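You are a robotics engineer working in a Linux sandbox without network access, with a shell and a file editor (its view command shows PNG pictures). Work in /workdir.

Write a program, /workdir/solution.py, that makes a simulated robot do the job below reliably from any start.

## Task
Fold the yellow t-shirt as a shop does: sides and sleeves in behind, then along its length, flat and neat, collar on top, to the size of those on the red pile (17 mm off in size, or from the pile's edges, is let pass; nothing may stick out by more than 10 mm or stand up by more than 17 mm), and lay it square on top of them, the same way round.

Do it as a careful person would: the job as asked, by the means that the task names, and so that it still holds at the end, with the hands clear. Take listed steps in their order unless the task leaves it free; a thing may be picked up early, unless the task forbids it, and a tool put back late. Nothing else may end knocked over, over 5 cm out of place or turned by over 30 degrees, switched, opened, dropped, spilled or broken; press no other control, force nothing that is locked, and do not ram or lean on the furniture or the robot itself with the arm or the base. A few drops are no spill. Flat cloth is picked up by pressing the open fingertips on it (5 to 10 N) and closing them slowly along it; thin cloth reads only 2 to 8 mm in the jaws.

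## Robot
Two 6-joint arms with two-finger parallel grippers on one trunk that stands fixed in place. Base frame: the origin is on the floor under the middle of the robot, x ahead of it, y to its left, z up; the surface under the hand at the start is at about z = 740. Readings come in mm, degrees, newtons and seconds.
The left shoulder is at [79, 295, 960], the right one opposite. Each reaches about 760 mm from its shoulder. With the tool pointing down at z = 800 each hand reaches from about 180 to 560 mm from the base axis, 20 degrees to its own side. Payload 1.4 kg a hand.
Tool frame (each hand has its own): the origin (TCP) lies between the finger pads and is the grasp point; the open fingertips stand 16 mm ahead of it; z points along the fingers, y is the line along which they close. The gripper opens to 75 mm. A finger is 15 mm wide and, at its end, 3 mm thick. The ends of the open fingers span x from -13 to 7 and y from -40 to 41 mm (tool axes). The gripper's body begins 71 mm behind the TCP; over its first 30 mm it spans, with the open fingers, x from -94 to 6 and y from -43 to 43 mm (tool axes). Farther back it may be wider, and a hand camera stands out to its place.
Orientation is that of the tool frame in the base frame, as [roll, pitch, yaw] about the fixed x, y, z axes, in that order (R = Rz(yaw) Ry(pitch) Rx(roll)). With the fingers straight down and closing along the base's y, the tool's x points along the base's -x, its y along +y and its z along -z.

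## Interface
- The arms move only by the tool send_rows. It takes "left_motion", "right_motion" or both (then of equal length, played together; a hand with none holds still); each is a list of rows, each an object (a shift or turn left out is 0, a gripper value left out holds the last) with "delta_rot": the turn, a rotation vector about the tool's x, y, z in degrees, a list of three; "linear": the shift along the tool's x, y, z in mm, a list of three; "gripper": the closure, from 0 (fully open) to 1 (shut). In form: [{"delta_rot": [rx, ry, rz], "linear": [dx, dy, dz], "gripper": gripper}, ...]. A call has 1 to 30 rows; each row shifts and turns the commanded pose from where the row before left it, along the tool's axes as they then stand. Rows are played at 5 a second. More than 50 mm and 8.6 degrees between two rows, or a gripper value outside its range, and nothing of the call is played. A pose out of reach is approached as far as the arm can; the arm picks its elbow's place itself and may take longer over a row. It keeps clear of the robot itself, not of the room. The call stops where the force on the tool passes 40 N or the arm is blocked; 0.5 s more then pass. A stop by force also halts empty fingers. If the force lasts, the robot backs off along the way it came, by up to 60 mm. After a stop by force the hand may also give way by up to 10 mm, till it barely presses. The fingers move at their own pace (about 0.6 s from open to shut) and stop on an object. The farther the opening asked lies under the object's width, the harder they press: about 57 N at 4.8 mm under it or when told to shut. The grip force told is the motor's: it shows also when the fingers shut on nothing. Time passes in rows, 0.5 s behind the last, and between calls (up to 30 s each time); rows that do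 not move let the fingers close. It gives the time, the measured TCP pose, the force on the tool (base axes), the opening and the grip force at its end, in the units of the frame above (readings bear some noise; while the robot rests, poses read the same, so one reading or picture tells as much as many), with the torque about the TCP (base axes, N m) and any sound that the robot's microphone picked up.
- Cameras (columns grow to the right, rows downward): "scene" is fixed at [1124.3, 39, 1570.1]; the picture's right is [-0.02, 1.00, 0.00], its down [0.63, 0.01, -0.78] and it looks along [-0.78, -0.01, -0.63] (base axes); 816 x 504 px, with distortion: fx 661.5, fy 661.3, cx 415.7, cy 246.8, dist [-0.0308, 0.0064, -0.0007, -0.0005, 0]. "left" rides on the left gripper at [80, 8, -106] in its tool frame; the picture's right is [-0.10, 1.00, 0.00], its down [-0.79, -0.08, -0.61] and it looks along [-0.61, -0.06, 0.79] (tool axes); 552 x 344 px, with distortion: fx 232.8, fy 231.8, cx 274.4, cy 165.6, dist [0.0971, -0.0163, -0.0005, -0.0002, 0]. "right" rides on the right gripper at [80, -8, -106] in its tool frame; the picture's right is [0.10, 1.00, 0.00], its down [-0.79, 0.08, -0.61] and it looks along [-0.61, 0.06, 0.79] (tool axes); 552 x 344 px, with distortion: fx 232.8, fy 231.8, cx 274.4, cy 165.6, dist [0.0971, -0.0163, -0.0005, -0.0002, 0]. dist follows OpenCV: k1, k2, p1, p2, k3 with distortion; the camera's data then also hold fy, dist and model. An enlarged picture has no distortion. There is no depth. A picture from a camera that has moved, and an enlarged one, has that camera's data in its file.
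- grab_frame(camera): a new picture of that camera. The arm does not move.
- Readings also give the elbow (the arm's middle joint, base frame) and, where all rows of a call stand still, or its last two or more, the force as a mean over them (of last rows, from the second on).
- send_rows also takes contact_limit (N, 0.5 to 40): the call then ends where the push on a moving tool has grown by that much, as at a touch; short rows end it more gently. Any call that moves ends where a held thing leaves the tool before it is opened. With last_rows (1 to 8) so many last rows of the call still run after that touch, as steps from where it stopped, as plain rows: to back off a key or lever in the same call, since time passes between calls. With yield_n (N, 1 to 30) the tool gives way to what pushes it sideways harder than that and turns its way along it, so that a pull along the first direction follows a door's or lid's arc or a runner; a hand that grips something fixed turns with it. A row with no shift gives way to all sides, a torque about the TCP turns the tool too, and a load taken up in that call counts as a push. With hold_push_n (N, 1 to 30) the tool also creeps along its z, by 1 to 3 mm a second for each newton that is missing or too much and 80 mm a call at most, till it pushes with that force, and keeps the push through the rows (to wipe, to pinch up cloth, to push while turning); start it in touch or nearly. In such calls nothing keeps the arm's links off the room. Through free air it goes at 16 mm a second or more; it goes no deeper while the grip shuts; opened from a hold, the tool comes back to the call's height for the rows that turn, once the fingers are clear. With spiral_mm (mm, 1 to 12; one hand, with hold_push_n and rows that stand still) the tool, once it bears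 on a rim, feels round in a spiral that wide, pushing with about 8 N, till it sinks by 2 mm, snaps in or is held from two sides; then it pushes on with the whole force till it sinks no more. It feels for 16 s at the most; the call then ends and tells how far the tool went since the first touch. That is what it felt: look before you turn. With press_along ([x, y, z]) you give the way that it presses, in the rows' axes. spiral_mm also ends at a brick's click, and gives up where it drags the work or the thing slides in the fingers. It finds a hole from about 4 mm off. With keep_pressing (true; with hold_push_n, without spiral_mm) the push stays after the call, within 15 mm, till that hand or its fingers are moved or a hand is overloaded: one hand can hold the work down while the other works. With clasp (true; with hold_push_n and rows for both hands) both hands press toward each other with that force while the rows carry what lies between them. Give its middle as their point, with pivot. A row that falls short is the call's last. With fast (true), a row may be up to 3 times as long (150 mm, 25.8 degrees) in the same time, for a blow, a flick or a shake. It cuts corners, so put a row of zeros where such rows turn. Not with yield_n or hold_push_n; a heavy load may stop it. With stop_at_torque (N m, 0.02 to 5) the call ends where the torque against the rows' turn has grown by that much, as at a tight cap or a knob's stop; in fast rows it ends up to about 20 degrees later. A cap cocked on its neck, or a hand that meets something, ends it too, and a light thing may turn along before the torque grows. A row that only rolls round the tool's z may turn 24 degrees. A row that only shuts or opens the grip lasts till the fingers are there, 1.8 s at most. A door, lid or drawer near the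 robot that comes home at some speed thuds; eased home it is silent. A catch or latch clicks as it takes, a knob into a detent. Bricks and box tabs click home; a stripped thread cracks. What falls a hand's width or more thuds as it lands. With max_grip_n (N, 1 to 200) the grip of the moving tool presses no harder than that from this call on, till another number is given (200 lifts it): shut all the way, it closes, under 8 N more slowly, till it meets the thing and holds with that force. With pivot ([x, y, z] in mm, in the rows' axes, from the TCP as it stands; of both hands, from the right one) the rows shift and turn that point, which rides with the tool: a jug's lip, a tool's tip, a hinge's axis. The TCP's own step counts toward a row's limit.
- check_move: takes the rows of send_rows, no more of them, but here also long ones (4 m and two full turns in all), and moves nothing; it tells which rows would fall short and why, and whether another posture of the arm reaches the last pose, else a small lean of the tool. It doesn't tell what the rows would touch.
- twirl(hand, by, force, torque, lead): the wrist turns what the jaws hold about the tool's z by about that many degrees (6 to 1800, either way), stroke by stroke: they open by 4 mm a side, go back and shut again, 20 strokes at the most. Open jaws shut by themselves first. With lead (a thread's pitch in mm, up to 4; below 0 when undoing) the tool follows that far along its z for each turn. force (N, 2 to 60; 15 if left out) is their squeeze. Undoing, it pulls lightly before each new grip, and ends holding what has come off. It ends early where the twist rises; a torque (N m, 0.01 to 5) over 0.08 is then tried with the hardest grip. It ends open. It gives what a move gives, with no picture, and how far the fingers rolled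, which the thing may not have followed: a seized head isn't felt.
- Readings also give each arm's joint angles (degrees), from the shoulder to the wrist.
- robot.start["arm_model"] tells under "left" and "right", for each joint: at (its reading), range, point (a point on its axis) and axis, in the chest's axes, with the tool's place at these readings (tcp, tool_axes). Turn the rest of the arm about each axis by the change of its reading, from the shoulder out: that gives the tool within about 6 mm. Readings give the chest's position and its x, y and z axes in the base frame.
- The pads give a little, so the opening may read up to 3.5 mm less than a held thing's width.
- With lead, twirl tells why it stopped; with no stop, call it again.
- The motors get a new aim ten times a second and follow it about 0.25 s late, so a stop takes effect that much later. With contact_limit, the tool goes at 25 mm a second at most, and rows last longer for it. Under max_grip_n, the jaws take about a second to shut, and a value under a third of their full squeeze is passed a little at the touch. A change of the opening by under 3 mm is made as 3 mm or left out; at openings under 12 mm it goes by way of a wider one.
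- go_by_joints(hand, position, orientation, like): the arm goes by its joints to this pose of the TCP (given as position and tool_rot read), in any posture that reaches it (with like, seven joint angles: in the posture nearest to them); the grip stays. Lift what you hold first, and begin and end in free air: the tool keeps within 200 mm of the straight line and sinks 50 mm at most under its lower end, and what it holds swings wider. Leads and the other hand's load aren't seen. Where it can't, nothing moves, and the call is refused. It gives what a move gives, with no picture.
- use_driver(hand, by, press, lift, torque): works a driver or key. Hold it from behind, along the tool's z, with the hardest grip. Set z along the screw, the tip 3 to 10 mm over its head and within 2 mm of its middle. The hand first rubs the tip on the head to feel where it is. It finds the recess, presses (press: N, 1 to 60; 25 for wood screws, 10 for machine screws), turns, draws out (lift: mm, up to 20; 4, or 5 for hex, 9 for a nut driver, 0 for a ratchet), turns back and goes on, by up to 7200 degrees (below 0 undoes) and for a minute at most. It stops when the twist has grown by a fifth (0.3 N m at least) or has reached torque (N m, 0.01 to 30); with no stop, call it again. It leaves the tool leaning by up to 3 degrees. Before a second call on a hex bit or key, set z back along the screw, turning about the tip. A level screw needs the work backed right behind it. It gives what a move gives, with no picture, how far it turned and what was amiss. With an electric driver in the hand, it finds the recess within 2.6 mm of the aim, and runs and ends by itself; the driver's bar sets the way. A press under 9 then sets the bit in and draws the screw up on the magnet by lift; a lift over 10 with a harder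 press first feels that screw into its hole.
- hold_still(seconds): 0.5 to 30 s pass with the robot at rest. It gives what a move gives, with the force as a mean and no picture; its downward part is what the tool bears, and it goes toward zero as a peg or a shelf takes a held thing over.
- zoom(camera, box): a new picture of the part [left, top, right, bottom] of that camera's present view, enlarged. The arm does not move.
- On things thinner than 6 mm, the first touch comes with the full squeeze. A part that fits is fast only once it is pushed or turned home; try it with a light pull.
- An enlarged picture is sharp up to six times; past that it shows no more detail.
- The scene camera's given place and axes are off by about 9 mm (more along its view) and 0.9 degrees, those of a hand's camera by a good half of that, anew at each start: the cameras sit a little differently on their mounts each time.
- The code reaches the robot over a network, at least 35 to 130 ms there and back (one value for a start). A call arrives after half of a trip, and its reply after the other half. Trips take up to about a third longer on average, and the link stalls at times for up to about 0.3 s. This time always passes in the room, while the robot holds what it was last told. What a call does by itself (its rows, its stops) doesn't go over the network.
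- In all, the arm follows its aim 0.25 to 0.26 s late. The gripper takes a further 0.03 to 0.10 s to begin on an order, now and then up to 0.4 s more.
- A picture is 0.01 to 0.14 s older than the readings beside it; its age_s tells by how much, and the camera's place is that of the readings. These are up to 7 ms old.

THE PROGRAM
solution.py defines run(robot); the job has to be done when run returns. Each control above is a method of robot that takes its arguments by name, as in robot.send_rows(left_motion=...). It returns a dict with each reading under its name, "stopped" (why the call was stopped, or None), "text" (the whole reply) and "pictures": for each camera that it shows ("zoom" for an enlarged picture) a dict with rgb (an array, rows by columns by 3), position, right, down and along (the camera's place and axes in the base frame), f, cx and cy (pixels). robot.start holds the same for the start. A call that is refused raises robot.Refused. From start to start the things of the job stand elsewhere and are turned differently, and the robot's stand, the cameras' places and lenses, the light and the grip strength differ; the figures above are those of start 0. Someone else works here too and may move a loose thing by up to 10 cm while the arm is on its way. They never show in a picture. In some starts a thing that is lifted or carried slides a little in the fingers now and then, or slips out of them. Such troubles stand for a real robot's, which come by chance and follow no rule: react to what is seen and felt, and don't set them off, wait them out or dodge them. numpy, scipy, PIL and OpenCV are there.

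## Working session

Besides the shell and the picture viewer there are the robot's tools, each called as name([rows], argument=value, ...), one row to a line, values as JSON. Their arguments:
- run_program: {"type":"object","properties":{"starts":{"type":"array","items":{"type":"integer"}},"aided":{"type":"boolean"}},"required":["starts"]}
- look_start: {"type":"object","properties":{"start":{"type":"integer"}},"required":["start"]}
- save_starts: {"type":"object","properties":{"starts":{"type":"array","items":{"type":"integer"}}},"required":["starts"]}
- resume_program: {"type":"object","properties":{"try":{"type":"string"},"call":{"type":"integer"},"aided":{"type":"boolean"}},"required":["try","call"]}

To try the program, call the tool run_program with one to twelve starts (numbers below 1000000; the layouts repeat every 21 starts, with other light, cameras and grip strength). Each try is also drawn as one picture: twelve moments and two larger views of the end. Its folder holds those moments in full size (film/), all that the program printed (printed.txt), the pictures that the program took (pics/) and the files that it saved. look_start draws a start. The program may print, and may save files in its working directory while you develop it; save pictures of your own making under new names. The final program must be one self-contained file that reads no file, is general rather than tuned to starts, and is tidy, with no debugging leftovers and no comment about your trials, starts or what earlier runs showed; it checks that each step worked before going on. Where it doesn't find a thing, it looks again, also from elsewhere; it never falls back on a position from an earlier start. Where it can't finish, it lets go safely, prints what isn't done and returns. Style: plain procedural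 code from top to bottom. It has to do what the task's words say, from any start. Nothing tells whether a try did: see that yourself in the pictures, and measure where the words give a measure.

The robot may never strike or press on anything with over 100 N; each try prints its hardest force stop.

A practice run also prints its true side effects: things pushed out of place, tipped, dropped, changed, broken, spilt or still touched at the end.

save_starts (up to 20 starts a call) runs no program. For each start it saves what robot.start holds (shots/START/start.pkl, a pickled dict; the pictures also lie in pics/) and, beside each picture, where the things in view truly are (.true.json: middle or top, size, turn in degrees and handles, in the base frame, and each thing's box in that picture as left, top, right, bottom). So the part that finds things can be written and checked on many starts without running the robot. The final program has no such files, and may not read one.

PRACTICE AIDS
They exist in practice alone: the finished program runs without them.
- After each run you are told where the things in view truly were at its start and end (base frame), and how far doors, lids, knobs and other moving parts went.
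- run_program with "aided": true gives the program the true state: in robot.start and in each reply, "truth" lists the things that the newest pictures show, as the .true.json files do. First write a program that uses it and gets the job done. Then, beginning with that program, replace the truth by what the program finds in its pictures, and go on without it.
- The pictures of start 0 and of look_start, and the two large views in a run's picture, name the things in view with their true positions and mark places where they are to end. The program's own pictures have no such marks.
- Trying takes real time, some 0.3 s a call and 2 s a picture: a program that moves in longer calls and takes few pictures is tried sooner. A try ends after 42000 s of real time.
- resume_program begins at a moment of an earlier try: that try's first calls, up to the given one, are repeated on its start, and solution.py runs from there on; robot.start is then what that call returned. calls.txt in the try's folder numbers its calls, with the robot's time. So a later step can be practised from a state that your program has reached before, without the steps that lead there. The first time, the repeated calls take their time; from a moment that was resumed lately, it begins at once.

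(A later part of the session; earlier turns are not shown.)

```bash
cd /workdir/dev; cat parts/p2_sight.py
```

```text
# ---------------------------------------------------------------- cameras

TABLE_TINT = np.array([0.175, 0.125])                    # log green over red, and over blue
# What the open and the shut gripper hide in the left hand's picture; the right hand's is its mirror image.
GRIPPER_OUTLINE = np.array([[205, 128], [228, 135], [228, 272], [268, 272], [272, 240], [328, 240], [316, 135],
                            [340, 118], [385, 175], [455, 225], [508, 288], [462, 344], [120, 344], [58, 280],
                            [110, 220], [170, 178]])
SHUT_OUTLINE = np.array([[255, 122], [294, 122], [355, 205], [415, 255], [450, 344], [99, 344], [134, 255], [190, 205]])
FINGERTIPS = np.array([[1.5, -39.5, 0], [1.5, 39.5, 0]])  # from the tip, with the gripper open
# Expected errors of an arm, in the order of arm_model, and their spread.
ARM_ERRORS = np.r_[np.zeros(6), 0, 0.05, 0.05, 0.3, 0.2, 0.2, 0, 0.1, 0.1, 0.1, 0.1, 0.15, np.zeros(9), 0, -0.9]
ARM_SPREAD = np.r_[[0.35] * 3, 2.5, 2, 2.5, 1e-3, 0.03, 0.04, 0.12, 0.15, 0.1, 1e-3, [0.05] * 5, [4] * 3, [0.35] * 3,
                   [20] * 3, 0.25, 0.3]
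MID_POSTURE = np.array([0.0, 30, 105, 45, 90, 0])        # here the readings place the tip best
SCENE_SPREAD = np.r_[[7.0] * 3, [0.7] * 3]


def gripper_mask(hand, shut=False):
    x, y = (SHUT_OUTLINE if shut else GRIPPER_OUTLINE).T
    return cv2.fillPoly(np.zeros((344, 552), np.uint8), [np.c_[x if hand == "left" else 549 - x, y]], 1) > 0


def tints(rgb):
    level = np.log(cv2.GaussianBlur(rgb.astype(np.float32), (0, 0), 0.7) + 4)
    return level[..., 1] - level[..., 0], level[..., 1] - level[..., 2], np.exp(level[..., 1])


def colour_cast(rgb):
    """A camera's cast, judged by the green of the table."""
    over_red, over_blue, light = tints(rgb)
    table = (over_red + over_blue > 0.2) & (over_red > 0.06) & (over_blue > 0) & (light > 70)
    if table.sum() < 500:
        return np.zeros(2)
    return np.array([np.median(over_red[table]), np.median(over_blue[table])]) - TABLE_TINT


def colour_masks(rgb, cast):
    """Three layers: where a picture shows the table, the yellow shirt and the red shirts."""
    over_red, over_blue, light = tints(rgb)
    over_red, over_blue = over_red - cast[0], over_blue - cast[1]
    table = (over_red + over_blue > 0.16) & (over_red > -0.01) & (over_blue > 0.02) & (over_blue < 0.33) & (light > 45)
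    yellow = (over_blue >= 0.33) & (over_red > -0.08 - 0.3 * over_blue) & (over_red < 0.1)
    red = (over_red < -0.25) & (over_blue < 0.12)
    return np.dstack([table, yellow, red]).astype(np.uint8) * 255


def rays(lens, pixels):
    """Directions, in the camera's axes, in which these pixels look."""
    matrix = np.array([[lens["f"], 0, lens["cx"]], [0, lens.get("fy", lens["f"]), lens["cy"]], [0, 0, 1]])
    flat = cv2.undistortPoints(np.asarray(pixels, float).reshape(-1, 1, 2), matrix,
                               np.asarray(lens.get("dist", np.zeros(5)), float))
    return unit(at_height(flat[:, 0], 1.0))


def pixels_of(lens, points):
    """Where points, given in the camera's axes, show in its picture."""
    x, y = (np.clip(points[..., i] / np.maximum(points[..., 2], 1e-3), -3, 3) for i in (0, 1))
    k1, k2, p1, p2 = (float(k) for k in lens.get("dist", np.zeros(5))[:4])
    r2 = np.minimum(x * x + y * y, 3)
    bulge = 1 + k1 * r2 + k2 * r2 * r2
    return np.stack([lens["cx"] + lens["f"] * (x * bulge + 2 * p1 * x * y + p2 * (r2 + 2 * x * x)),
                     lens["cy"] + lens.get("fy", lens["f"]) * (y * bulge + p1 * (r2 + 2 * y * y) + 2 * p2 * x * y)], -1)


def on_level(place, directions, z):
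    return (place + directions * (z - place[2]) / np.minimum(directions[..., 2:], -1e-3))[..., :2]


def told_pose(picture):
    axes = np.c_[picture["right"], picture["down"], picture["along"]]
    return np.array(picture["position"], float), Rotation.from_matrix(axes).as_matrix()


def table_rim(lens, table, hidden):
    """Short stretches of the table's rim in a picture, each as the rays to its two ends."""
    _, labels, stats, _ = cv2.connectedComponentsWithStats(cv2.morphologyEx(table, cv2.MORPH_OPEN, disk(2)))
    table = ((stats[:, 4] > 1500)[labels] & (labels > 0)).astype(np.uint8)
    contours = [c[:, 0] for c in cv2.findContours(table, cv2.RETR_EXTERNAL, cv2.CHAIN_APPROX_NONE)[0]]
    if not contours:
        return np.zeros((0, 2, 3))
    usable = np.pad(~hidden[4:-4, 4:-4], 4)
    ends = [rays(lens, ndimage.gaussian_filter1d(c.astype(float), 2, axis=0, mode="wrap")[::12]) for c in contours]
    flat = [(e[:, :2] / e[:, 2:] * lens["f"]).astype(np.float32) for e in ends]
    hull = cv2.convexHull(np.vstack(flat))
    stretches = []
    for contour, end, points in zip(contours, ends, flat):
        good = usable[contour[::12, 1], contour[::12, 0]] & [cv2.pointPolygonTest(hull, p.tolist(), True) < 4 for p in points]
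        stretches.append(np.stack([end[:-1], end[1:]], 1)[good[:-1] & good[1:]])
    return np.vstack(stretches)


def fingertip_pixels(bot, hand):
    """Where the open fingertips show: the tops of what stays dark in all of a hand's pictures. NaN if unclear."""
    place, axes = bot.mounts[hand]
    found = np.full((2, 2), np.nan)
    for finger, (x, y) in enumerate(pixels_of(bot.lenses[hand], (FINGERTIPS - place) @ axes).astype(int)):
        light = np.percentile([view.rgb[y - 24:y + 24, x - 28:x + 28, 1] for view in bot.views if view.camera == hand], 75, 0)
        labels, _ = ndimage.label(light < (np.median(light[:8]) + np.percentile(light[-8:], 15)) / 2)
        rows, columns = np.nonzero((labels > 0) & (labels == labels[-1, light[-1].argmin()]))
        if len(rows) > 20 and rows[0] > 0:
            found[finger] = x - 28 + columns[:5].mean(), y - 24.5 + rows[:5].mean()
    return found


def whole_view(bot, camera, picture):
    """A camera's whole picture, with its colours sorted and the marks in it that serve to calibrate."""
    lens = {key: picture[key] for key in ("f", "fy", "cx", "cy", "dist") if key in picture}
    view = SimpleNamespace(camera=camera, lens=lens, rgb=picture["rgb"], told=told_pose(picture), nudge=np.zeros(3),
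                           masks=colour_masks(picture["rgb"], bot.casts[camera]))
    hidden = np.zeros(view.rgb.shape[:2], bool)
    if camera in HANDS:
        hidden = gripper_mask(camera, bot.reply[camera + "_gripper_width"] < 25)
        view.q = read_joints(bot.reply, camera)
        view.torques = weight_torques(AS_TOLD[camera], view.q)
    view.rim = table_rim(view.lens, view.masks[..., 0].copy(), hidden)
    view.masks[hidden] = 0
    return view


def snap(bot, camera):
    return whole_view(bot, camera, bot.robot.grab_frame(camera=camera)["pictures"][camera])


def camera_pose(bot, view, arm=None):
    """The true place and axes of the camera that took a view."""
    if view.camera not in HANDS:
        return view.told[0] + bot.scene_errors[:3], view.told[1] @ twist(bot.scene_errors[3:] + view.nudge)
    arm = arm or bot.arms[view.camera]
    tip, tool = tip_pose(arm, view.q + joint_error(arm, view.torques))
    place, axes = bot.mounts[view.camera]
    return tip + tool @ (place + arm.camera_shift), tool @ axes @ twist(arm.camera_turn + view.nudge)


# ---------------------------------------------------------------- calibration on the table's rim

# Postures, the same for both arms, that work every joint while the cameras see the table.
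SURVEY = np.array([[-45.0, -5, 135, 10, 120, -105], [-25, 30, 40, 55, 65, -105], [15, 35, 60, 75, 65, -90],
                   [25, 10, 35, 80, 85, -80], [0, 30, 75, 50, 60, -60], [-50, 25, 95, 80, 45, -30],
                   [35, -15, 75, 75, 65, -35], [20, 0, 90, 70, 55, 5], [30, -15, 105, 80, 100, 40],
                   [10, 50, 40, 60, 110, 70]])[::-1]


def rim_on_table(bot, view):
    """Middles and outward bearings of a view's stretches of rim."""
    place, axes = camera_pose(bot, view)
    ends = on_level(place, view.rim @ axes.T, bot.table_z)
    return ends.mean(1), bearing(ends[:, 1] - ends[:, 0]) - 90


def rim_sides(bot, view):
    return np.round((rim_on_table(bot, view)[1] - bot.table[0]) / 90).astype(int) % 4


def guess_table(bot):
    """The table as its turn and the distances of its four edges from the origin."""
    middles, outward = (np.concatenate(x) for x in zip(*(rim_on_table(bot, view) for view in bot.views)))
    middles, outward = middles[length(middles) < 1600], outward[length(middles) < 1600]
    if len(middles) < 40:
        raise GiveUp("the table's edges were not found")
    angle = max(range(-45, 45), key=lambda a: np.exp(-(wrap(outward - a, 90) / 5) ** 2).sum())
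    reaches = []
    for side in angle + 90 * np.arange(4):
        along = np.abs(wrap(outward - side)) < 15
        reaches.append(np.median(middles[along] @ heading(side)) if along.sum() > 5 else 3000.0)
    bot.table = np.array([angle] + reaches)


def rim_misfit(place, axes, rim, sides, table, table_z):
    """By what angle, in radians, rays to the rim from cameras at these places miss the table's edges."""
    outward = table[0] + 90 * sides
    normals = unit(np.cross(at_height(heading(outward) * table[1 + sides, None], table_z) - place, at_height(heading(outward + 90), 0)))
    return ((axes @ rim[..., None])[..., 0] * normals).sum(1)


def calibrate(bot, tolerances):
    """Fit the errors of both arms and all cameras, and the table's place, to the rim and fingertips seen so far."""
    spread = np.r_[ARM_SPREAD, ARM_SPREAD, SCENE_SPREAD, 20, [300] * 4, 1.5]
    expected = np.r_[ARM_ERRORS, ARM_ERRORS, np.zeros(6), bot.table, TABLE_HEIGHT]
    owned = {"left": np.arange(29), "right": np.arange(29, 58), "scene": np.arange(58, 64)}
    x = np.r_[bot.errors, bot.table, bot.table_z]

    def misfit(x, camera):
        views = [view for view in bot.views if view.camera == camera]
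        errors, firm = x[owned[camera]], []
        if camera in HANDS:
            arm, (place, axes) = arm_model(camera, errors), bot.mounts[camera]
            fingertips = pixels_of(bot.lenses[camera], (FINGERTIPS - place - arm.camera_shift) @ axes @ twist(arm.camera_turn))
            off_reading = tip_pose(arm, as_true(arm, MID_POSTURE))[0] - tip_pose(AS_TOLD[camera], MID_POSTURE)[0]
            firm = np.r_[np.nan_to_num(fingertips - bot.fingertips[camera]).ravel(), off_reading / 3]
            places, turns = camera_pose(bot, SimpleNamespace(camera=camera, nudge=0, q=np.array([view.q for view in views]),
                                                             torques=np.array([view.torques for view in views])), arm)
        else:
            places, turns = (np.array([views[0].told[0] + errors[:3]]), np.array([views[0].told[1] @ twist(errors[3:])]))
        owner = np.repeat(np.arange(len(views)), [len(view.rim) for view in views])
        rim = np.vstack([view.rim[:, 0] for view in views])
        return np.r_[rim_misfit(places[owner], turns[owner], rim, sides[camera], x[64:69], x[69]) * views[0].lens["f"], firm]

    for tolerance in tolerances:
        sides = {camera: np.concatenate([rim_sides(bot, view) for view in bot.views if view.camera == camera]) for camera in owned}
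        normal, gradient = np.eye(len(x)), (x - expected) / spread
        for camera, own in owned.items():
            now = misfit(x, camera)
            slopes = np.zeros((len(now), len(x)))
            for column in np.r_[own, 64:70]:
                slopes[:, column] = (misfit(x + 1e-4 * spread * (np.arange(len(x)) == column), camera) - now) / 1e-4
            weights = 0.5 / tolerance ** 2 / (1 + (now / tolerance) ** 2) ** 2
            weights[len(sides[camera]):] = 1 / (1 + (now[len(sides[camera]):] / 15) ** 2)
            normal += slopes.T * weights @ slopes
            gradient += slopes.T * weights @ now
        x = x - spread * np.linalg.solve(normal, gradient)
        set_errors(bot, x[:64])
        bot.table, bot.table_z = x[64:69], x[69]


def set_errors(bot, errors):
    bot.errors, bot.scene_errors = errors, errors[58:]
    bot.arms = {"left": arm_model("left", errors[:29]), "right": arm_model("right", errors[29:58])}


def settle_view(bot, view):
    """Take out what play in the joints has left of a single view's error."""
    sides = rim_sides(bot, view)

    def misfit(nudge):
        view.nudge = nudge
        return np.r_[rim_misfit(*camera_pose(bot, view), view.rim[:, 0], sides, bot.table, bot.table_z) * view.lens["f"], nudge / 0.2]

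    view.nudge = least_squares(misfit, np.zeros(3), loss="cauchy", f_scale=1.5, max_nfev=12).x


def table_room(bot, points):
    """How far points lie inside the table's rim."""
    return (bot.table[1:] - points @ heading(bot.table[0] + 90 * np.arange(4)).T).min(-1)


def wake(robot):
    """All that the program knows about the robot, set up from the start's readings."""
    start = robot.start
    bot = SimpleNamespace(robot=robot, reply=start, aim={hand: read_joints(start, hand) for hand in HANDS}, aim_lost=set(),
                          table=None, table_z=TABLE_HEIGHT, pile=None, mounts={}, lenses={}, fingertips={},
                          casts={camera: colour_cast(picture["rgb"]) for camera, picture in start["pictures"].items()})
    set_errors(bot, np.r_[ARM_ERRORS, ARM_ERRORS, np.zeros(6)])
    for hand in HANDS:
        tip, tool = tip_pose(AS_TOLD[hand], bot.aim[hand])
        place, axes = told_pose(start["pictures"][hand])
        bot.mounts[hand] = tool.T @ (place - tip), tool.T @ axes
        bot.lenses[hand] = start["pictures"][hand]
    bot.views = [whole_view(bot, camera, picture) for camera, picture in start["pictures"].items()]
    bot.lookouts = {hand: lookouts(hand) for hand in HANDS}
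    return bot


def survey(bot):
    for posture in SURVEY:
        travel(bot, {hand: posture for hand in HANDS}, FULL_OPENING)
        bot.views += [snap(bot, hand) for hand in HANDS]
    bot.fingertips = {hand: fingertip_pixels(bot, hand) for hand in HANDS}
    guess_table(bot)
    calibrate(bot, (20, 12, 7, 4, 2, 1.2, 1))


# ---------------------------------------------------------------- the table seen from above

CELL = 2.0
MAP_ORIGIN = np.array([-200.0, -900.0])
MAP_SHAPE = (600, 900)


def map_points(cells):
    return MAP_ORIGIN + CELL * np.asarray(cells, float)


def map_value(layer, points):
    return ndimage.map_coordinates(layer, np.moveaxis((points - MAP_ORIGIN) / CELL, -1, 0), order=1, output=float, mode="nearest")


def lookouts(hand):
    """Postures from which a hand can look, high above the table and on its own side of the robot."""
    q = np.random.default_rng(0).uniform([-75, -30, 30, 30, 35, -110], [45, 60, 130, 82, 145, 110], (12000, 6))
    balls = arm_balls(AS_TOLD[hand], q)
    tip, tool = tip_pose(AS_TOLD[hand], q)
    return q[(room_around(balls, 930) > 10) & (tip[:, 2] > 930) & ((SIDE[hand] * balls[..., 1] - BALL_RADII).min(1) > 20)
             & (SIDE[hand] * tip[:, 1] > 60) & (balls[:, 5:, 0].min(1) > 90) & (tool[:, 2, 2] < -0.6)][:2500]


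def sight_quality(bot, hand, postures, points):
    """How well a hand's camera sees each point from each posture: 0 for not at all, 1 for straight from above."""
    tip, tool = tip_pose(bot.arms[hand], postures)
    place = tip + tool @ bot.mounts[hand][0]
    sight = points - place[:, None]
    clear = np.pad(~ndimage.binary_dilation(gripper_mask(hand), iterations=5)[10:-10, 10:-10], 10)
    x, y = np.moveaxis(np.clip(pixels_of(bot.lenses[hand], sight @ (tool @ bot.mounts[hand][1])), 0, [551, 343]).astype(int), -1, 0)
    seen = clear[y, x]
    for z in PLATFORM[:, 2]:
        crossing = place[:, None, :2] + sight[..., :2] * (z - place[:, None, 2:]) / sight[..., 2:]
        seen &= ((crossing < PLATFORM[0, :2]) | (crossing > PLATFORM[1, :2])).any(-1)
    return seen * (0.3 + 0.7 * (sight[..., 2] / length(sight)) ** 2)


def look_at(bot, points, views, hands=HANDS):
    """New views of places on the table, from the postures that add most to the given views.

    Gives none where these already show the places about as well as they can be seen.
    """
    points = at_height(points[np.linspace(0, len(points) - 1, 120).astype(int)], bot.table_z)
    quality = {hand: sight_quality(bot, hand, bot.lookouts[hand], points) for hand in hands}
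    covered = {hand: np.zeros(len(points)) for hand in HANDS}
    for view in views:
        if view.camera in HANDS:
            seen = sight_quality(bot, view.camera, as_true(bot.arms[view.camera], view.q)[None], points)[0]
            covered[view.camera] = np.maximum(covered[view.camera], seen)
    best = np.max([quality[hand].max(0) for hand in hands], 0)
    if len(views) > 3 and (np.maximum(*covered.values()) < 0.78 * best).sum() < 2:
        return []
    goals = {}
    for hand in sorted(hands, key=lambda h: -quality[h].sum(1).max()):
        gain = (np.maximum(quality[hand] - np.maximum(*covered.values()), 0) ** 1.5
                + 0.1 * np.maximum(quality[hand] - covered[hand], 0) + 0.02 * quality[hand]).sum(1)
        goals[hand] = bot.lookouts[hand][gain.argmax()]
        covered[hand] = np.maximum(covered[hand], quality[hand][gain.argmax()])
    travel(bot, goals, FULL_OPENING)
    if hands == HANDS:
        regain_aim(bot)
    new = [snap(bot, hand) for hand in hands]
    if len(bot.views) < 50 and hands == HANDS:
        bot.views += new
        calibrate(bot, (1,))
    for view in new:
        settle_view(bot, view)
    return new


def seen_at(bot, view, layer, points):
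    """What a layer of a view shows at a grid of points in space; 0 outside the picture."""
    place, axes = camera_pose(bot, view)
    pixels = pixels_of(view.lens, (points - place.astype(np.float32)) @ axes.astype(np.float32))
    return cv2.remap(layer, pixels.astype(np.float32), None, cv2.INTER_LINEAR)


def colour_map(bot, views, colour, z):
    """The largest patch at height z that some view shows in a colour (1 yellow, 2 red) and none shows as bare.

    The far scene camera counts only where the hands' cameras show nothing.
    """
    points = at_height(map_points(np.moveaxis(np.indices(MAP_SHAPE), 0, -1)), z).astype(np.float32)
    near, far = np.zeros((2,) + MAP_SHAPE + (3,), bool)
    for view in views:
        shown = near if view.camera in HANDS else far
        shown |= seen_at(bot, view, view.masks, points) > [230, 127, 127]
    shown = np.where(cv2.morphologyEx(near.any(-1).astype(np.uint8), cv2.MORPH_CLOSE, disk(12))[..., None], near, far)
    bare = shown[..., 0] | (shown[..., 2] if colour == 1 and z > bot.pile.top else False)
    patch = shown[..., colour] & ~bare & (table_room(bot, points[..., :2]) > (12 if colour == 2 else -8))
    patch = cv2.morphologyEx(patch.astype(np.uint8), cv2.MORPH_CLOSE, disk(1))
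    labels, count = ndimage.label(cv2.morphologyEx(patch, cv2.MORPH_OPEN, disk(1)))
    largest = 1 + np.argmax(np.bincount(labels.ravel(), minlength=2)[1:])
    return ndimage.binary_fill_holes(labels == largest)


def outline_of(patch):
    """The rim of a patch as points 4 mm apart, counter-clockwise."""
    contour = max(cv2.findContours(patch.astype(np.uint8), cv2.RETR_EXTERNAL, cv2.CHAIN_APPROX_NONE)[0], key=len)
    ring = map_points(ndimage.gaussian_filter1d(contour[:, 0, ::-1].astype(float), 1.3, axis=0, mode="wrap"))
    along = np.r_[0, np.cumsum(length(np.diff(ring, axis=0)))]
    return np.stack([np.interp(np.arange(0, along[-1], 4.0), along, x) for x in ring.T], 1)


def shape_of(patch):
    """A patch with its outline, its cells and a map of the distance from it (below 0 inside)."""
    inside, outside = (cv2.distanceTransform(x.astype(np.uint8), cv2.DIST_L2, 5) for x in (patch, ~patch))
    return SimpleNamespace(patch=patch, outline=outline_of(patch), points=map_points(np.argwhere(patch)),
                           distance=CELL * np.where(patch, 0.5 - inside, outside - 0.5))


def find_patch(bot, colour, z, near, name):
    """Look for a coloured thing round the points `near`, or all over the table; look again till it is seen whole."""
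    everywhere = np.mgrid[100:800:35, -750:750:35].reshape(2, -1).T.astype(float)
    everywhere = everywhere[table_room(bot, everywhere) > 0]
    views, shape = [], None
    for _ in range(6):
        new = look_at(bot, everywhere if near is None else near, views)
        if not new:
            break
        views += new if views else [snap(bot, "scene")] + new
        patch = colour_map(bot, views, colour, z)
        shape = shape_of(patch) if patch.sum() * CELL ** 2 > 8000 else None
        near = None if shape is None else map_points(np.argwhere(np.abs(shape.distance - 10) < 15))
    if shape is None:
        raise GiveUp(f"the {name} was not found")
    shape.views = views
    return shape
```

```bash
cd /workdir/dev; cat hooks.py dbg.py build.py ed1.py summ.py; cat rec.py
```

```text
# ================= development hooks
import os, sys, time, pickle, traceback
np.set_printoptions(precision=1,suppress=True,linewidth=220)
try: START=int(os.getcwd().split('start')[-1].split('_')[0])
except Exception: START=0
DEV=SimpleNamespace(last='heap',marks=[],t0=time.time(),limit=200*60,peeks=True,spoilt=0)
def dev_say(*a): print(*a,flush=True)
def _things(bot,name): return [t for t in (getattr(bot.robot,'truth',None) or []) if name in t['name']]
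def slim(bot):
    return {k:v for k,v in vars(bot).items() if k in('errors','arms','scene_errors','table','table_z','pile','mounts','casts','fingertips')}|{'lenses':{h:{k:v for k,v in l.items() if k!='rgb'} for h,l in bot.lenses.items()}}
def dev_pile(bot): print('PILE',bot.pile.pose,bot.pile.size,[(t['centre'],t['yaw']) for t in _things(bot,'red')])
def dev_look(bot,shirt,height):
    bot.robot.note('look',what=DEV.last,bot=slim(bot),views=[{a:b for a,b in vars(v).items() if a not in('masks','rgb')} for v in shirt.views],outline=shirt.outline,truth=bot.robot.truth,marks=DEV.marks,height=height)
    y=_things(bot,'yellow'); print(f'LOOK #{bot.robot.n} after {DEV.last} t={(time.time()-DEV.t0)/60:.0f}min area',len(shirt.points)*4,'views',len(shirt.views),{k:y[0][k] for k in('centre','top_z')} if y else None,[t['centre'] for t in _things(bot,'red')] if height>40 else '',flush=True)
    DEV.marks=[]
    if getattr(DEV,'check',None): print('   after release',edge_beyond(bot,shirt.views[1:],*DEV.check)); DEV.check=None
    if time.time()-DEV.t0>DEV.limit: raise GiveUp('dev time limit')
def dev_neck(bot,pose):
    y=_things(bot,'yellow'); return ('neck',from_table(pose,y[0]['neck'][:2])) if y else ''
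def dev_truth_face(bot,pose):
    y=_things(bot,'yellow')
    if not y: return None
    c=from_table(pose,np.array(y[0]['own_corners'])[:,:2])[:,1]; return bool(c[3]>c[2])
def dev_face(bot,pose,picture,score):
    face=dev_truth_face(bot,pose); bot.robot.note('collar',picture=picture.astype('f2'),face=face,pose=pose,after=DEV.last,neck=dev_neck(bot,pose)); print('FACE truly','up' if face else 'down','score %.3f'%score,'WRONG' if face!=(score>0.042) else '',dev_neck(bot,pose))
def dev_edge(bot,side,x,y):
    bins=[(a,(x>=a)&(x<a+80)) for a in range(-420,-30,80)]; print('   edge pts',side,len(x),' '.join(f'{a+40}:{np.median(y[m]):.0f}({m.sum()})' for a,m in bins if m.any()))
def dev_line(line,side): DEV.line=line,side
def dev_trimmed(bot,move,marks,done):
    if done and move.trim:
        if move.kind=='side': move.trim(bot,marks); DEV.check=DEV.line
        print('   trimmed',{h:tip_now(bot,h)-m for h,m in marks.items()})
def dev_move(bot,move):
    DEV.last=getattr(move,'kind','slide'); slide=DEV.last=='slide'
    P={h:tip_pose(bot.arms[h],p[[0,-1 if slide else -3]]) for h,p in move.paths.items()}; DEV.marks=[p for t,_ in P.values() for p in t]
    print('MOVE',DEV.last,'strain %.1f'%move.strain,'cost %.1f'%getattr(move,'cost',0),getattr(move,'lay',getattr(move,'goal','')),*[f"{h} {t[0]}->{t[1]} jaws {bearing(T[:,:,1])} lean {np.degrees(np.arccos(-T[:,2,2]))}" for h,(t,T) in P.items()],getattr(move,'dev',''),flush=True)
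    bot.robot.note('move',kind=DEV.last,paths=move.paths)
def dev_note(bot,what,move):
    i={'missed':0,'got':0,'slid':-1}.get(what,-3)
    print('  ',what,*[f"{h} {tip_now(bot,h)-tip_pose(bot.arms[h],p[i])[0]} w{bot.reply[h+'_gripper_width']}" for h,p in move.paths.items()],bot.reply['stopped'] or '',flush=True)
    if what in('missed','lost'): DEV.last+=' '+what; print(bot.reply['text'][:400])
    if what in('laid','lost','missed','slid') and DEV.peeks:
        dev_peek(bot,np.mean([tip_now(bot,h) for h in move.paths],0),260,f'{DEV.last} {what}')
def dev_peek(bot,point,half,tag):
    lens=bot.robot.start['pictures']['scene']; v=SimpleNamespace(camera='scene',nudge=np.zeros(3),told=told_pose(lens)); W,H=816,504
    C,A=camera_pose(bot,v); c=pixels_of(lens,(point-C)@A); r=lens['f']*half/length(point-C)*np.array([1,H/W]); c=np.clip(c,r,[W,H]-r)
    try: bot.robot.zoom(camera='scene',box=np.clip(np.r_[c-r,c+r],0,[W,H,W,H]).astype(int).tolist()); bot.robot.note('peek',tag=tag)
    except Exception as e: print('peek',e)
def dev_folded(bot,shirt,pose,size):
    out=off_box(from_table(pose,shirt.outline),-size/2,size/2); print('FOLDED',pose,size,'out %.1f in %.1f'%(out.max(),out.min()),dev_neck(bot,pose)); bot.robot.note('box',pose=pose,size=size)
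def dev_spoilt(bot,faults):
    print('SPOILT' if faults else 'DONE',*faults); DEV.spoilt+=1
def dev_heights(bot,pose,points):
    y=_things(bot,'yellow'); h=points[:,2]
    if len(h): print('HEIGHTS n',len(h),'median',np.median(h),'p99',np.percentile(h,99),'max',h.max(),'at',from_table(bot.pile.pose,points[h.argmax(),:2]),'true',y[0]['top_z']-782 if y else None)
    DEV.last='pats'
def dev_verdict(bot,pack,pose,size,points,corners,red):
    y=_things(bot,'yellow'); r=[t for t in _things(bot,'red') if t['centre'][2]>760]
    print('VERDICT size',size-bot.pile.size,'corners',(corners-corners_of(bot.pile.size)).ravel(),'out %.1f'%off_box(from_table(pose,pack.outline),-size/2,size/2).max(),'red',red.sum())
    if y and r:
        P=np.r_[r[0]['centre'][:2],r[0]['yaw']+90.]; print('   true corners',from_table(P,np.array(y[0]['corners'])[:,:2]).ravel(),'neck',from_table(P,y[0]['neck'][:2]),'top',y[0]['top_z']-782)
V=SimpleNamespace()
_run=run
def run(robot):
    print(V)
    try: _run(Rec(robot))
    except Exception: traceback.print_exc(file=sys.stdout)
    print('END cpu',time.process_time(),'min',(time.time()-DEV.t0)/60); print(' '*3000)
"""Development helpers: top-down pictures and replay of logged runs."""
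import sys; sys.path.insert(0,'/workdir/dev')
from lib import *
from rec import *
from sheet import sheet
np.set_printoptions(precision=1,suppress=True,linewidth=220)
def top_grid(centre,size,res):
    g=np.mgrid[size/2:-size/2:-res,size/2:-size/2:-res]
    return np.moveaxis(g,0,-1)+centre
def top_px(p,centre,size,res): return np.round(((size/2-(np.asarray(p)[...,:2]-centre))/res)[...,::-1]).astype(np.int32)
def top_view(bot,views,centre,size=800,res=1.5,z=None):
    P=at_height(top_grid(centre,size,res),z or bot.table_z+4).astype('f4'); acc=0; W=1e-12
    for v in views:
        C,A=camera_pose(bot,v); d=P-C
        ok=np.ones(v.rgb.shape[:2],'u1')
        if v.camera in HANDS and 'dist' in v.lens: ok[gripper_mask(v.camera)]=0
        ok=np.pad(ok[1:-1,1:-1],1); known=cv2.morphologyEx(v.masks.max(2),cv2.MORPH_CLOSE,disk(4))>0
        w=np.minimum(cv2.distanceTransform(ok*known,cv2.DIST_L2,3)/10,1)**3+1e-6*ok
        w=seen_at(bot,v,w.astype('f4'),P)*(-d[...,2]/length(d))**16
        im=v.rgb.astype('f4')*np.exp([bot.casts[v.camera][0],0,bot.casts[v.camera][1]]).astype('f4')
        g=v.masks[...,0]>0
        if g.sum()>500: im*=160/np.median(im[...,1][g])
        acc=acc+seen_at(bot,v,im,P)*w[...,None]; W=W+w
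    return np.clip(acc/W[...,None],0,255).astype('u1')
def things(robot,name): return [t for t in robot.truth if name in t['name']]
class Replay:
    """Answers calls from a log, in order."""
    Refused=RuntimeError
    def __init__(s,run):
        s.L=[e for e in load('/workdir/runs/'+run) if not e[1].startswith('note')]; s.i=0; s.start=s._get()
    def _get(s):
        d=dict(s.L[s.i][3]); s.i+=1; d['pictures']={c:dec(p) for c,p in d['pictures'].items()}
        if d.get('truth'): s.truth=d['truth']
        return d
    def note(s,*a,**k): pass
    def __getattr__(s,name):
        def call(**k):
            assert s.L[s.i][1]==name,(s.i,s.L[s.i][1],name)
            return s._get()
        return call
def slim(bot):
    return {k:v for k,v in vars(bot).items() if k in('errors','arms','scene_errors','table','table_z','pile','mounts','casts','fingertips')}|{'lenses':{h:{k:v for k,v in l.items() if k!='rgb'} for h,l in bot.lenses.items()}}
def pack(views): return [{k:(cv2.imencode('.png',x,[cv2.IMWRITE_PNG_COMPRESSION,1])[1] if k=='rgb' else x) for k,x in vars(v).items() if k!='masks'} for v in views]
def unpack(k):
    bot=SimpleNamespace(**k['bot']); views=[]
    for d in k['views']:
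        v=SimpleNamespace(**d); v.rgb=cv2.imdecode(v.rgb,1); v.masks=colour_masks(v.rgb,bot.casts[v.camera]); views.append(v)
    return bot,views
def notes(run,name): return [(e[0],e[2]) for e in load('/workdir/runs/'+run) if e[1]=='note:'+name]
def start_no():
    import os; return int(os.getcwd().split('start')[-1].split('_')[0])
def keep(robot,bot,name,shirt,**k):
    robot.note('look',what=name,bot=slim(bot),views=[{a:b for a,b in vars(v).items() if a not in('masks','rgb')} for v in shirt.views],outline=shirt.outline,truth=robot.truth,**k)
    y=things(robot,'yellow')
    print('LOOK',name,'area',len(shirt.points)*4,y[0] if y else None,flush=True)
def looks(run):
    """(name,bot,views,note) for each kept look; pictures are matched by camera place."""
    L=load('/workdir/runs/'+run); pics={}; out=[]
    for n,name,k,d in L:
        for c,p in d.get('pictures',{}).items(): pics[c,tuple(np.array(p['position'],float))]=p
        if name=='note:look':
            bot=SimpleNamespace(**k['bot']); views=[]
            for x in k['views']:
                v=SimpleNamespace(**x); v.rgb=dec(pics.get((v.camera,tuple(v.told[0]))))['rgb']; v.masks=colour_masks(v.rgb,bot.casts[v.camera]); views.append(v)
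            out.append((k['what'],bot,views,dict(k,n=n)))
    return out
def resumed(robot,run,what):
    """The bot as it was kept in an earlier run, with a known aim."""
    k=[e[2] for e in load('/workdir/runs/'+run) if e[1]=='note:look' and (e[2]['what']==what or e[0]==what)][-1]
    bot=SimpleNamespace(**k['bot'],robot=robot,reply=robot.start,views=[None]*50,aim_lost=set(HANDS),lookouts={h:lookouts(h) for h in HANDS})
    if 'left_position' not in bot.reply: bot.reply=robot.hold_still(seconds=0.5)
    robot.start=dict(robot.start,pictures=robot.grab_frame(camera='scene')['pictures'])
    bot.aim={h:read_joints(bot.reply,h) for h in HANDS}; regain_aim(bot)
    return bot,k
def variant():
    import os
    for i in range(100):
        try: os.mkdir(f'/tmp/variant/{i}'); return i
        except FileExistsError: pass
def guarded(f):
    def run(robot):
        import traceback
        try: f(Rec(robot))
        except Exception: traceback.print_exc(file=sys.stdout)
        print('cpu',time.process_time(),time.strftime('%H:%M:%S')); print(' '*3000)
    return run
def close_up(bot,hand,tag=''):
    bot.robot.grab_frame(camera=hand)
def peek(bot,point,half=110,camera='scene',tag=''):
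    """A zoomed picture round a point."""
    v=SimpleNamespace(camera=camera,nudge=np.zeros(3))
    if camera=='scene':
        if not hasattr(bot,'scene_pic'): bot.scene_pic=bot.robot.grab_frame(camera='scene')['pictures']['scene']
        v.told=told_pose(bot.scene_pic); lens=bot.scene_pic; W,H=816,504
    else:
        v.q=read_joints(bot.reply,camera); v.torques=weight_torques(AS_TOLD[camera],v.q); lens=bot.lenses[camera]; W,H=552,344
    C,A=camera_pose(bot,v); p=np.r_[point[:2],point[2] if len(point)>2 else bot.table_z+15]
    c=pixels_of(lens,(p-C)@A); r=lens['f']*half/length(p-C)*np.array([1,H/W]); c=np.clip(c,r,[W,H]-r)
    try: bot.robot.zoom(camera=camera,box=np.clip(np.r_[c-r,c+r],0,[W,H,W,H]).astype(int).tolist()); bot.robot.note('peek',tag=tag)
    except Exception as e: print('peek',e)
def look(bot,name,near,height=3,**k):
    s=find_shirt(bot,near,height); keep(bot.robot,bot,name,s,**k); return s
"""build.py [dev|final]"""
import glob,sys,re
src='\n\n'.join(open(f).read() for f in sorted(glob.glob('/workdir/dev/parts/p*.py')))
rec=open('/workdir/dev/rec.py').read(); rec=rec[rec.index('import time'):rec.index('def load')]
dev=src+'\n\n'+rec+open('/workdir/dev/hooks.py').read()
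open('/workdir/dev/lib.py','w').write(dev)
if sys.argv[1:]==['dev']: open('/workdir/solution.py','w').write(dev)
if sys.argv[1:]==['final']: open('/workdir/solution.py','w').write(''.join(l for l in src.splitlines(True) if not l.rstrip().endswith('#DEV')))
import re
def sub(f,a,b,n=1):
    p=f'/workdir/dev/parts/{f}.py'; s=open(p).read(); assert s.count(a)>=1 and (n==0 or s.count(a)==n),(f,a,s.count(a)); open(p,'w').write(s.replace(a,b))
def between_(f,a,b,new):
    p=f'/workdir/dev/parts/{f}.py'; s=open(p).read(); i=s.index(a); j=s.index(b,i) if b else len(s); open(p,'w').write(s[:i]+new+s[j:])
import sys,glob,re
for d in sorted(glob.glob(f'/workdir/runs/{sys.argv[1]}_start*'),key=lambda d:int(d.split('start')[-1])):
    s=int(d.split('start')[-1])
    if sys.argv[2:] and str(s) not in sys.argv[2:]: continue
    out=[]
    for l in open(d+'/printed.txt'):
        w=l.split()
        if not w: continue
        if w[0]=='MOVE': out.append({'shoulders':'sh','slide':'~'}.get(w[1],w[1]))
        elif w[0] in('missed','lost'): out[-1]+='!'+w[0][0]
        elif w[0]=='LOOK' and out: out[-1]+=w[1]
        elif w[0]=='FACE': out.append(('U' if w[2]=='up' else 'D')+('(WRONG)' if 'WRONG' in l else ''))
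        elif w[0] in('SPOILT','DONE','Not','The','Traceback','VERDICT','PAT'): out.append('\n     **'+l.strip()[:110]+'**' if w[0]!='PAT' else 'pat')
        elif w[0]=='ON': out.append('['+l.strip()[8:]+']')
        elif w[0]=='END': out.append(f'cpu {float(w[2]):.0f} min {float(w[4]):.0f}')
    print(s,f'(L{s%21}):',*out)
"""Development wrapper: logs calls and keeps pictures with the readings beside them."""
import time, pickle, cv2, numpy as np, os
class Rec:
    def __init__(s,robot,verbose=True):
        s._r=robot; s.start=robot.start; s.Refused=robot.Refused; s.n=0; s.t0=time.time(); s.last=robot.start; s.verbose=verbose
        s.truth=robot.start.get('truth')
        s.part=0; s.f=open('log.pkl','wb'); s._keep('start',{},robot.start)
        print('wall start',time.strftime('%H:%M:%S'))
    def _keep(s,name,k,r):
        d={a:b for a,b in r.items() if a!='pictures'}
        d['pictures']={c:dict(p,rgb=cv2.imencode('.jpg',p['rgb'],[cv2.IMWRITE_JPEG_QUALITY,92,cv2.IMWRITE_JPEG_SAMPLING_FACTOR,cv2.IMWRITE_JPEG_SAMPLING_FACTOR_444])[1]) for c,p in r.get('pictures',{}).items()}
        if s.f.tell()>20e6: s.part+=1; s.f=open(f'log{s.part}.pkl','wb')
        pickle.dump((s.n,name,k,d),s.f); s.f.flush()
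    def note(s,name,**k):
        pickle.dump((s.n,'note:'+name,k,{}),s.f); s.f.flush()
    def __getattr__(s,name):
        def call(**k):
            t=time.time(); s.n+=1
            r=getattr(s._r,name)(**k)
            s._keep(name,k,r)
            if r.get('truth'): s.truth=r['truth']
            if 'time_s' in r:
                s.last=r
                if s.verbose:
                    ex=[f'{a}: {b}' for a,b in r.items() if 'reach' in a or 'sound' in a or 'heard' in a]
                    print(f"  #{s.n} {name} t={r['time_s']} real={time.time()-t:.0f}/{time.time()-s.t0:.0f}",*[f"{h[0].upper()} {r[h+'_position']} F{r[h+'_force']} w{r[h+'_gripper_width']}" for h in('left','right')],r['stopped'] or '',*ex,flush=True)
            return r
        return call
def load(path):
    out=[]
    for part in ['']+list(range(1,20)):
        if not os.path.exists(f'{path}/log{part}.pkl'): break
        with open(f'{path}/log{part}.pkl','rb') as f:
            while True:
                try: e=pickle.load(f)
                except Exception: break
                out.append(e)
    return out
def dec(p): return dict(p,rgb=cv2.imdecode(p['rgb'],1)) if p['rgb'].ndim<3 else p
```

```bash
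cd /workdir/runs; for d in 0[12]*; do echo -n "$d: "; grep -h -m1 'wall start' $d/printed.txt | tr '\n' ' '; grep -h -E '^(cpu|END)' $d/printed.txt | tail -1| tr '\n' ' '; tail -1 $d/calls.txt | cut -c1-60; done | tail -60; nproc; free -g
```

```text
010_start18: wall start 20:52:42 cpu 21.669795711 21:54:00 215 247.6 s grab_frame
010_start2: wall start 20:51:58 cpu 21.102798972 21:55:32 214 248.6 s grab_frame
010_start4: wall start 20:52:00 cpu 21.325386256 21:55:57 210 231.5 s grab_frame
010_start5: wall start 20:51:58 cpu 19.48575668 21:56:36 213 245.4 s grab_frame
010_start6: wall start 20:52:38 cpu 18.85655711 21:50:44 201 244.8 s grab_frame
010_start7: wall start 20:51:59 cpu 18.578948264 21:48:09 207 216.0 s grab_frame
010_start8: wall start 20:52:36 cpu 28.127055377 21:56:38 231 269.7 s grab_frame
010_start9: wall start 20:52:40 cpu 18.706801925 21:50:33 204 227.3 s grab_frame
011_start12: wall start 23:09:04 cpu 4.160490076 23:13:14 219 241.5 s zoom
012_start12: wall start 23:19:27 cpu 7.302226862 23:33:25 287 312.2 s zoom
013_start12: wall start 23:39:49 cpu 9.834950975 00:07:54 306 342.2 s zoom
014_start12: wall start 00:17:01 cpu 4.150233206 00:25:31 233 262.2 s send_rows
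015_start12: wall start 00:28:21 cpu 6.080179421 00:44:07 271 300.2 s zoom
016_start0: wall start 02:49:53 END cpu 48.431290141 min 109.67846137285233 252 396.5 s send_rows
016_start10: wall start 02:49:54 END cpu 79.191086045 min 104.34360474745432 298 454.7 s send_rows
016_start12: wall start 02:50:56 END cpu 55.085959848 min 100.20697499116262 264 407.7 s send_rows
016_start16: wall start 02:50:49 END cpu 56.688895903 min 102.56742130915323 274 414.4 s send_rows
016_start2: wall start 02:50:55 END cpu 65.777456214 min 101.78275854587555 268 430.7 s send_rows
016_start20: wall start 02:49:53 END cpu 58.612986768 min 104.35414592027664 290 430.6 s send_rows
016_start4: wall start 02:50:52 END cpu 61.822093462 min 102.69773789644242 245 397.6 s send_rows
016_start5: wall start 02:50:54 END cpu 47.672017921 min 101.11803719997405 240 382.2 s send_rows
016_start6: wall start 02:49:53 END cpu 56.650822984 min 99.6044073899587 253 389.1 s send_rows
016_start7: wall start 02:49:52 END cpu 67.692797764 min 103.4607350150744 272 421.9 s send_rows
016_start8: wall start 02:49:49 END cpu 60.05717873 min 101.98556269009909 243 396.2 s send_rows
016_start9: wall start 02:50:54 END cpu 56.623172826 min 106.75318762858709 282 442.8 s send_rows
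017_start1: wall start 05:27:14 END cpu 86.949963688 min 109.88512497345606 337 489.5 s send_rows
017_start10: wall start 05:27:09 END cpu 92.046896434 min 132.38932407299677 343 544.6 s send_rows
017_start12: wall start 05:26:25 END cpu 78.95276169 min 117.30583204030991 366 526.9 s send_rows
017_start15: wall start 05:26:24 END cpu 88.136080922 min 134.45292477607728 354 543.8 s send_rows
017_start2: wall start 05:27:10 END cpu 44.687369907 min 69.04637696345647 223 299.8 s send_rows
017_start3: wall start 05:27:16 END cpu 119.074858656 min 137.52098124027253 406 641.9 s send_rows
017_start4: wall start 05:27:12 END cpu 72.89533302 min 133.10368513266246 351 527.9 s send_rows
017_start5: wall start 05:26:26 END cpu 50.8381039 min 73.75153379042943 244 355.1 s send_rows
017_start6: wall start 05:27:07 END cpu 44.78367716 min 78.99760214885076 235 343.3 s send_rows
017_start7: wall start 05:26:25 END cpu 85.45752321 min 131.70851902564365 380 566.1 s send_rows
017_start8: wall start 05:26:24 END cpu 64.667286385 min 99.29033096234004 279 424.4 s send_rows
017_start9: wall start 05:26:26 END cpu 92.303272205 min 136.65078454812368 362 559.4 s send_rows
018_start2: wall start 08:20:57 cpu 2.354070109 08:22:51 171 233.7 s send_rows
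019_start2: wall start 08:25:52 cpu 5.2646534 08:36:47 217 276.2 s zoom
020_start2: wall start 08:38:39 cpu 2.572437469 08:43:49 192 251.5 s zoom
021_start2: wall start 08:44:37 cpu 3.674110769 08:50:25 203 261.6 s zoom
022_start2: wall start 09:19:38 cpu 7.484171677 09:31:58 205 264.1 s zoom
023_start2: wall start 09:37:34 cpu 6.803622825 09:47:59 204 261.0 s zoom
024_start2: wall start 09:52:07 cpu 7.062489719 10:10:56 200 263.0 s zoom
025_start2: wall start 10:11:57 cpu 6.185920019 10:24:00 201 266.6 s zoom
026_start2: wall start 10:34:53 cpu 4.595721579 10:41:43 203 262.4 s zoom
027_start2: wall start 10:47:00 cpu 7.036060319 10:59:43 214 277.7 s zoom
028_start2: wall start 11:07:25 cpu 7.2945061 11:17:57 228 294.8 s zoom
029_start21: wall start 12:20:42 END cpu 127.922048426 min 203.04577463467916 560 801.7 s send_rows
029_start22: wall start 12:23:13 END cpu 111.23548344 min 203.05110575358074 506 809.0 s send_rows
029_start26: wall start 12:23:07 END cpu 129.278504002 min 200.15820210377376 507 813.3 s send_rows
029_start29: wall start 12:20:33 END cpu 132.742326452 min 204.48881599903106 532 819.4 s send_rows
029_start32: wall start 12:20:42 END cpu 134.029724157 min 200.23281990687053 554 773.9 s send_rows
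029_start34: wall start 12:20:44 END cpu 127.543419979 min 204.221175523599 515 843.9 s send_rows
029_start36: wall start 12:20:44 END cpu 119.513630407 min 200.17302917639415 537 831.7 s send_rows
029_start38: wall start 12:24:19 END cpu 123.969152045 min 204.66873412926992 460 808.8 s send_rows
029_start39: wall start 12:24:54 END cpu 93.706436576 min 200.2592601656914 492 744.6 s send_rows
029_start40: wall start 12:24:20 END cpu 129.413111071 min 202.001831305027 547 854.5 s send_rows
029_start41: wall start 12:23:14 END cpu 128.536854603 min 201.09344443480174 518 806.0 s send_rows
029_start51: wall start 12:20:39 END cpu 109.98779262 min 202.43119802474976 529 793.4 s send_rows
2
               total        used        free      shared  buff/cache   available
Mem:               3           0           3           0           0           3
Swap:              0           0           0
```

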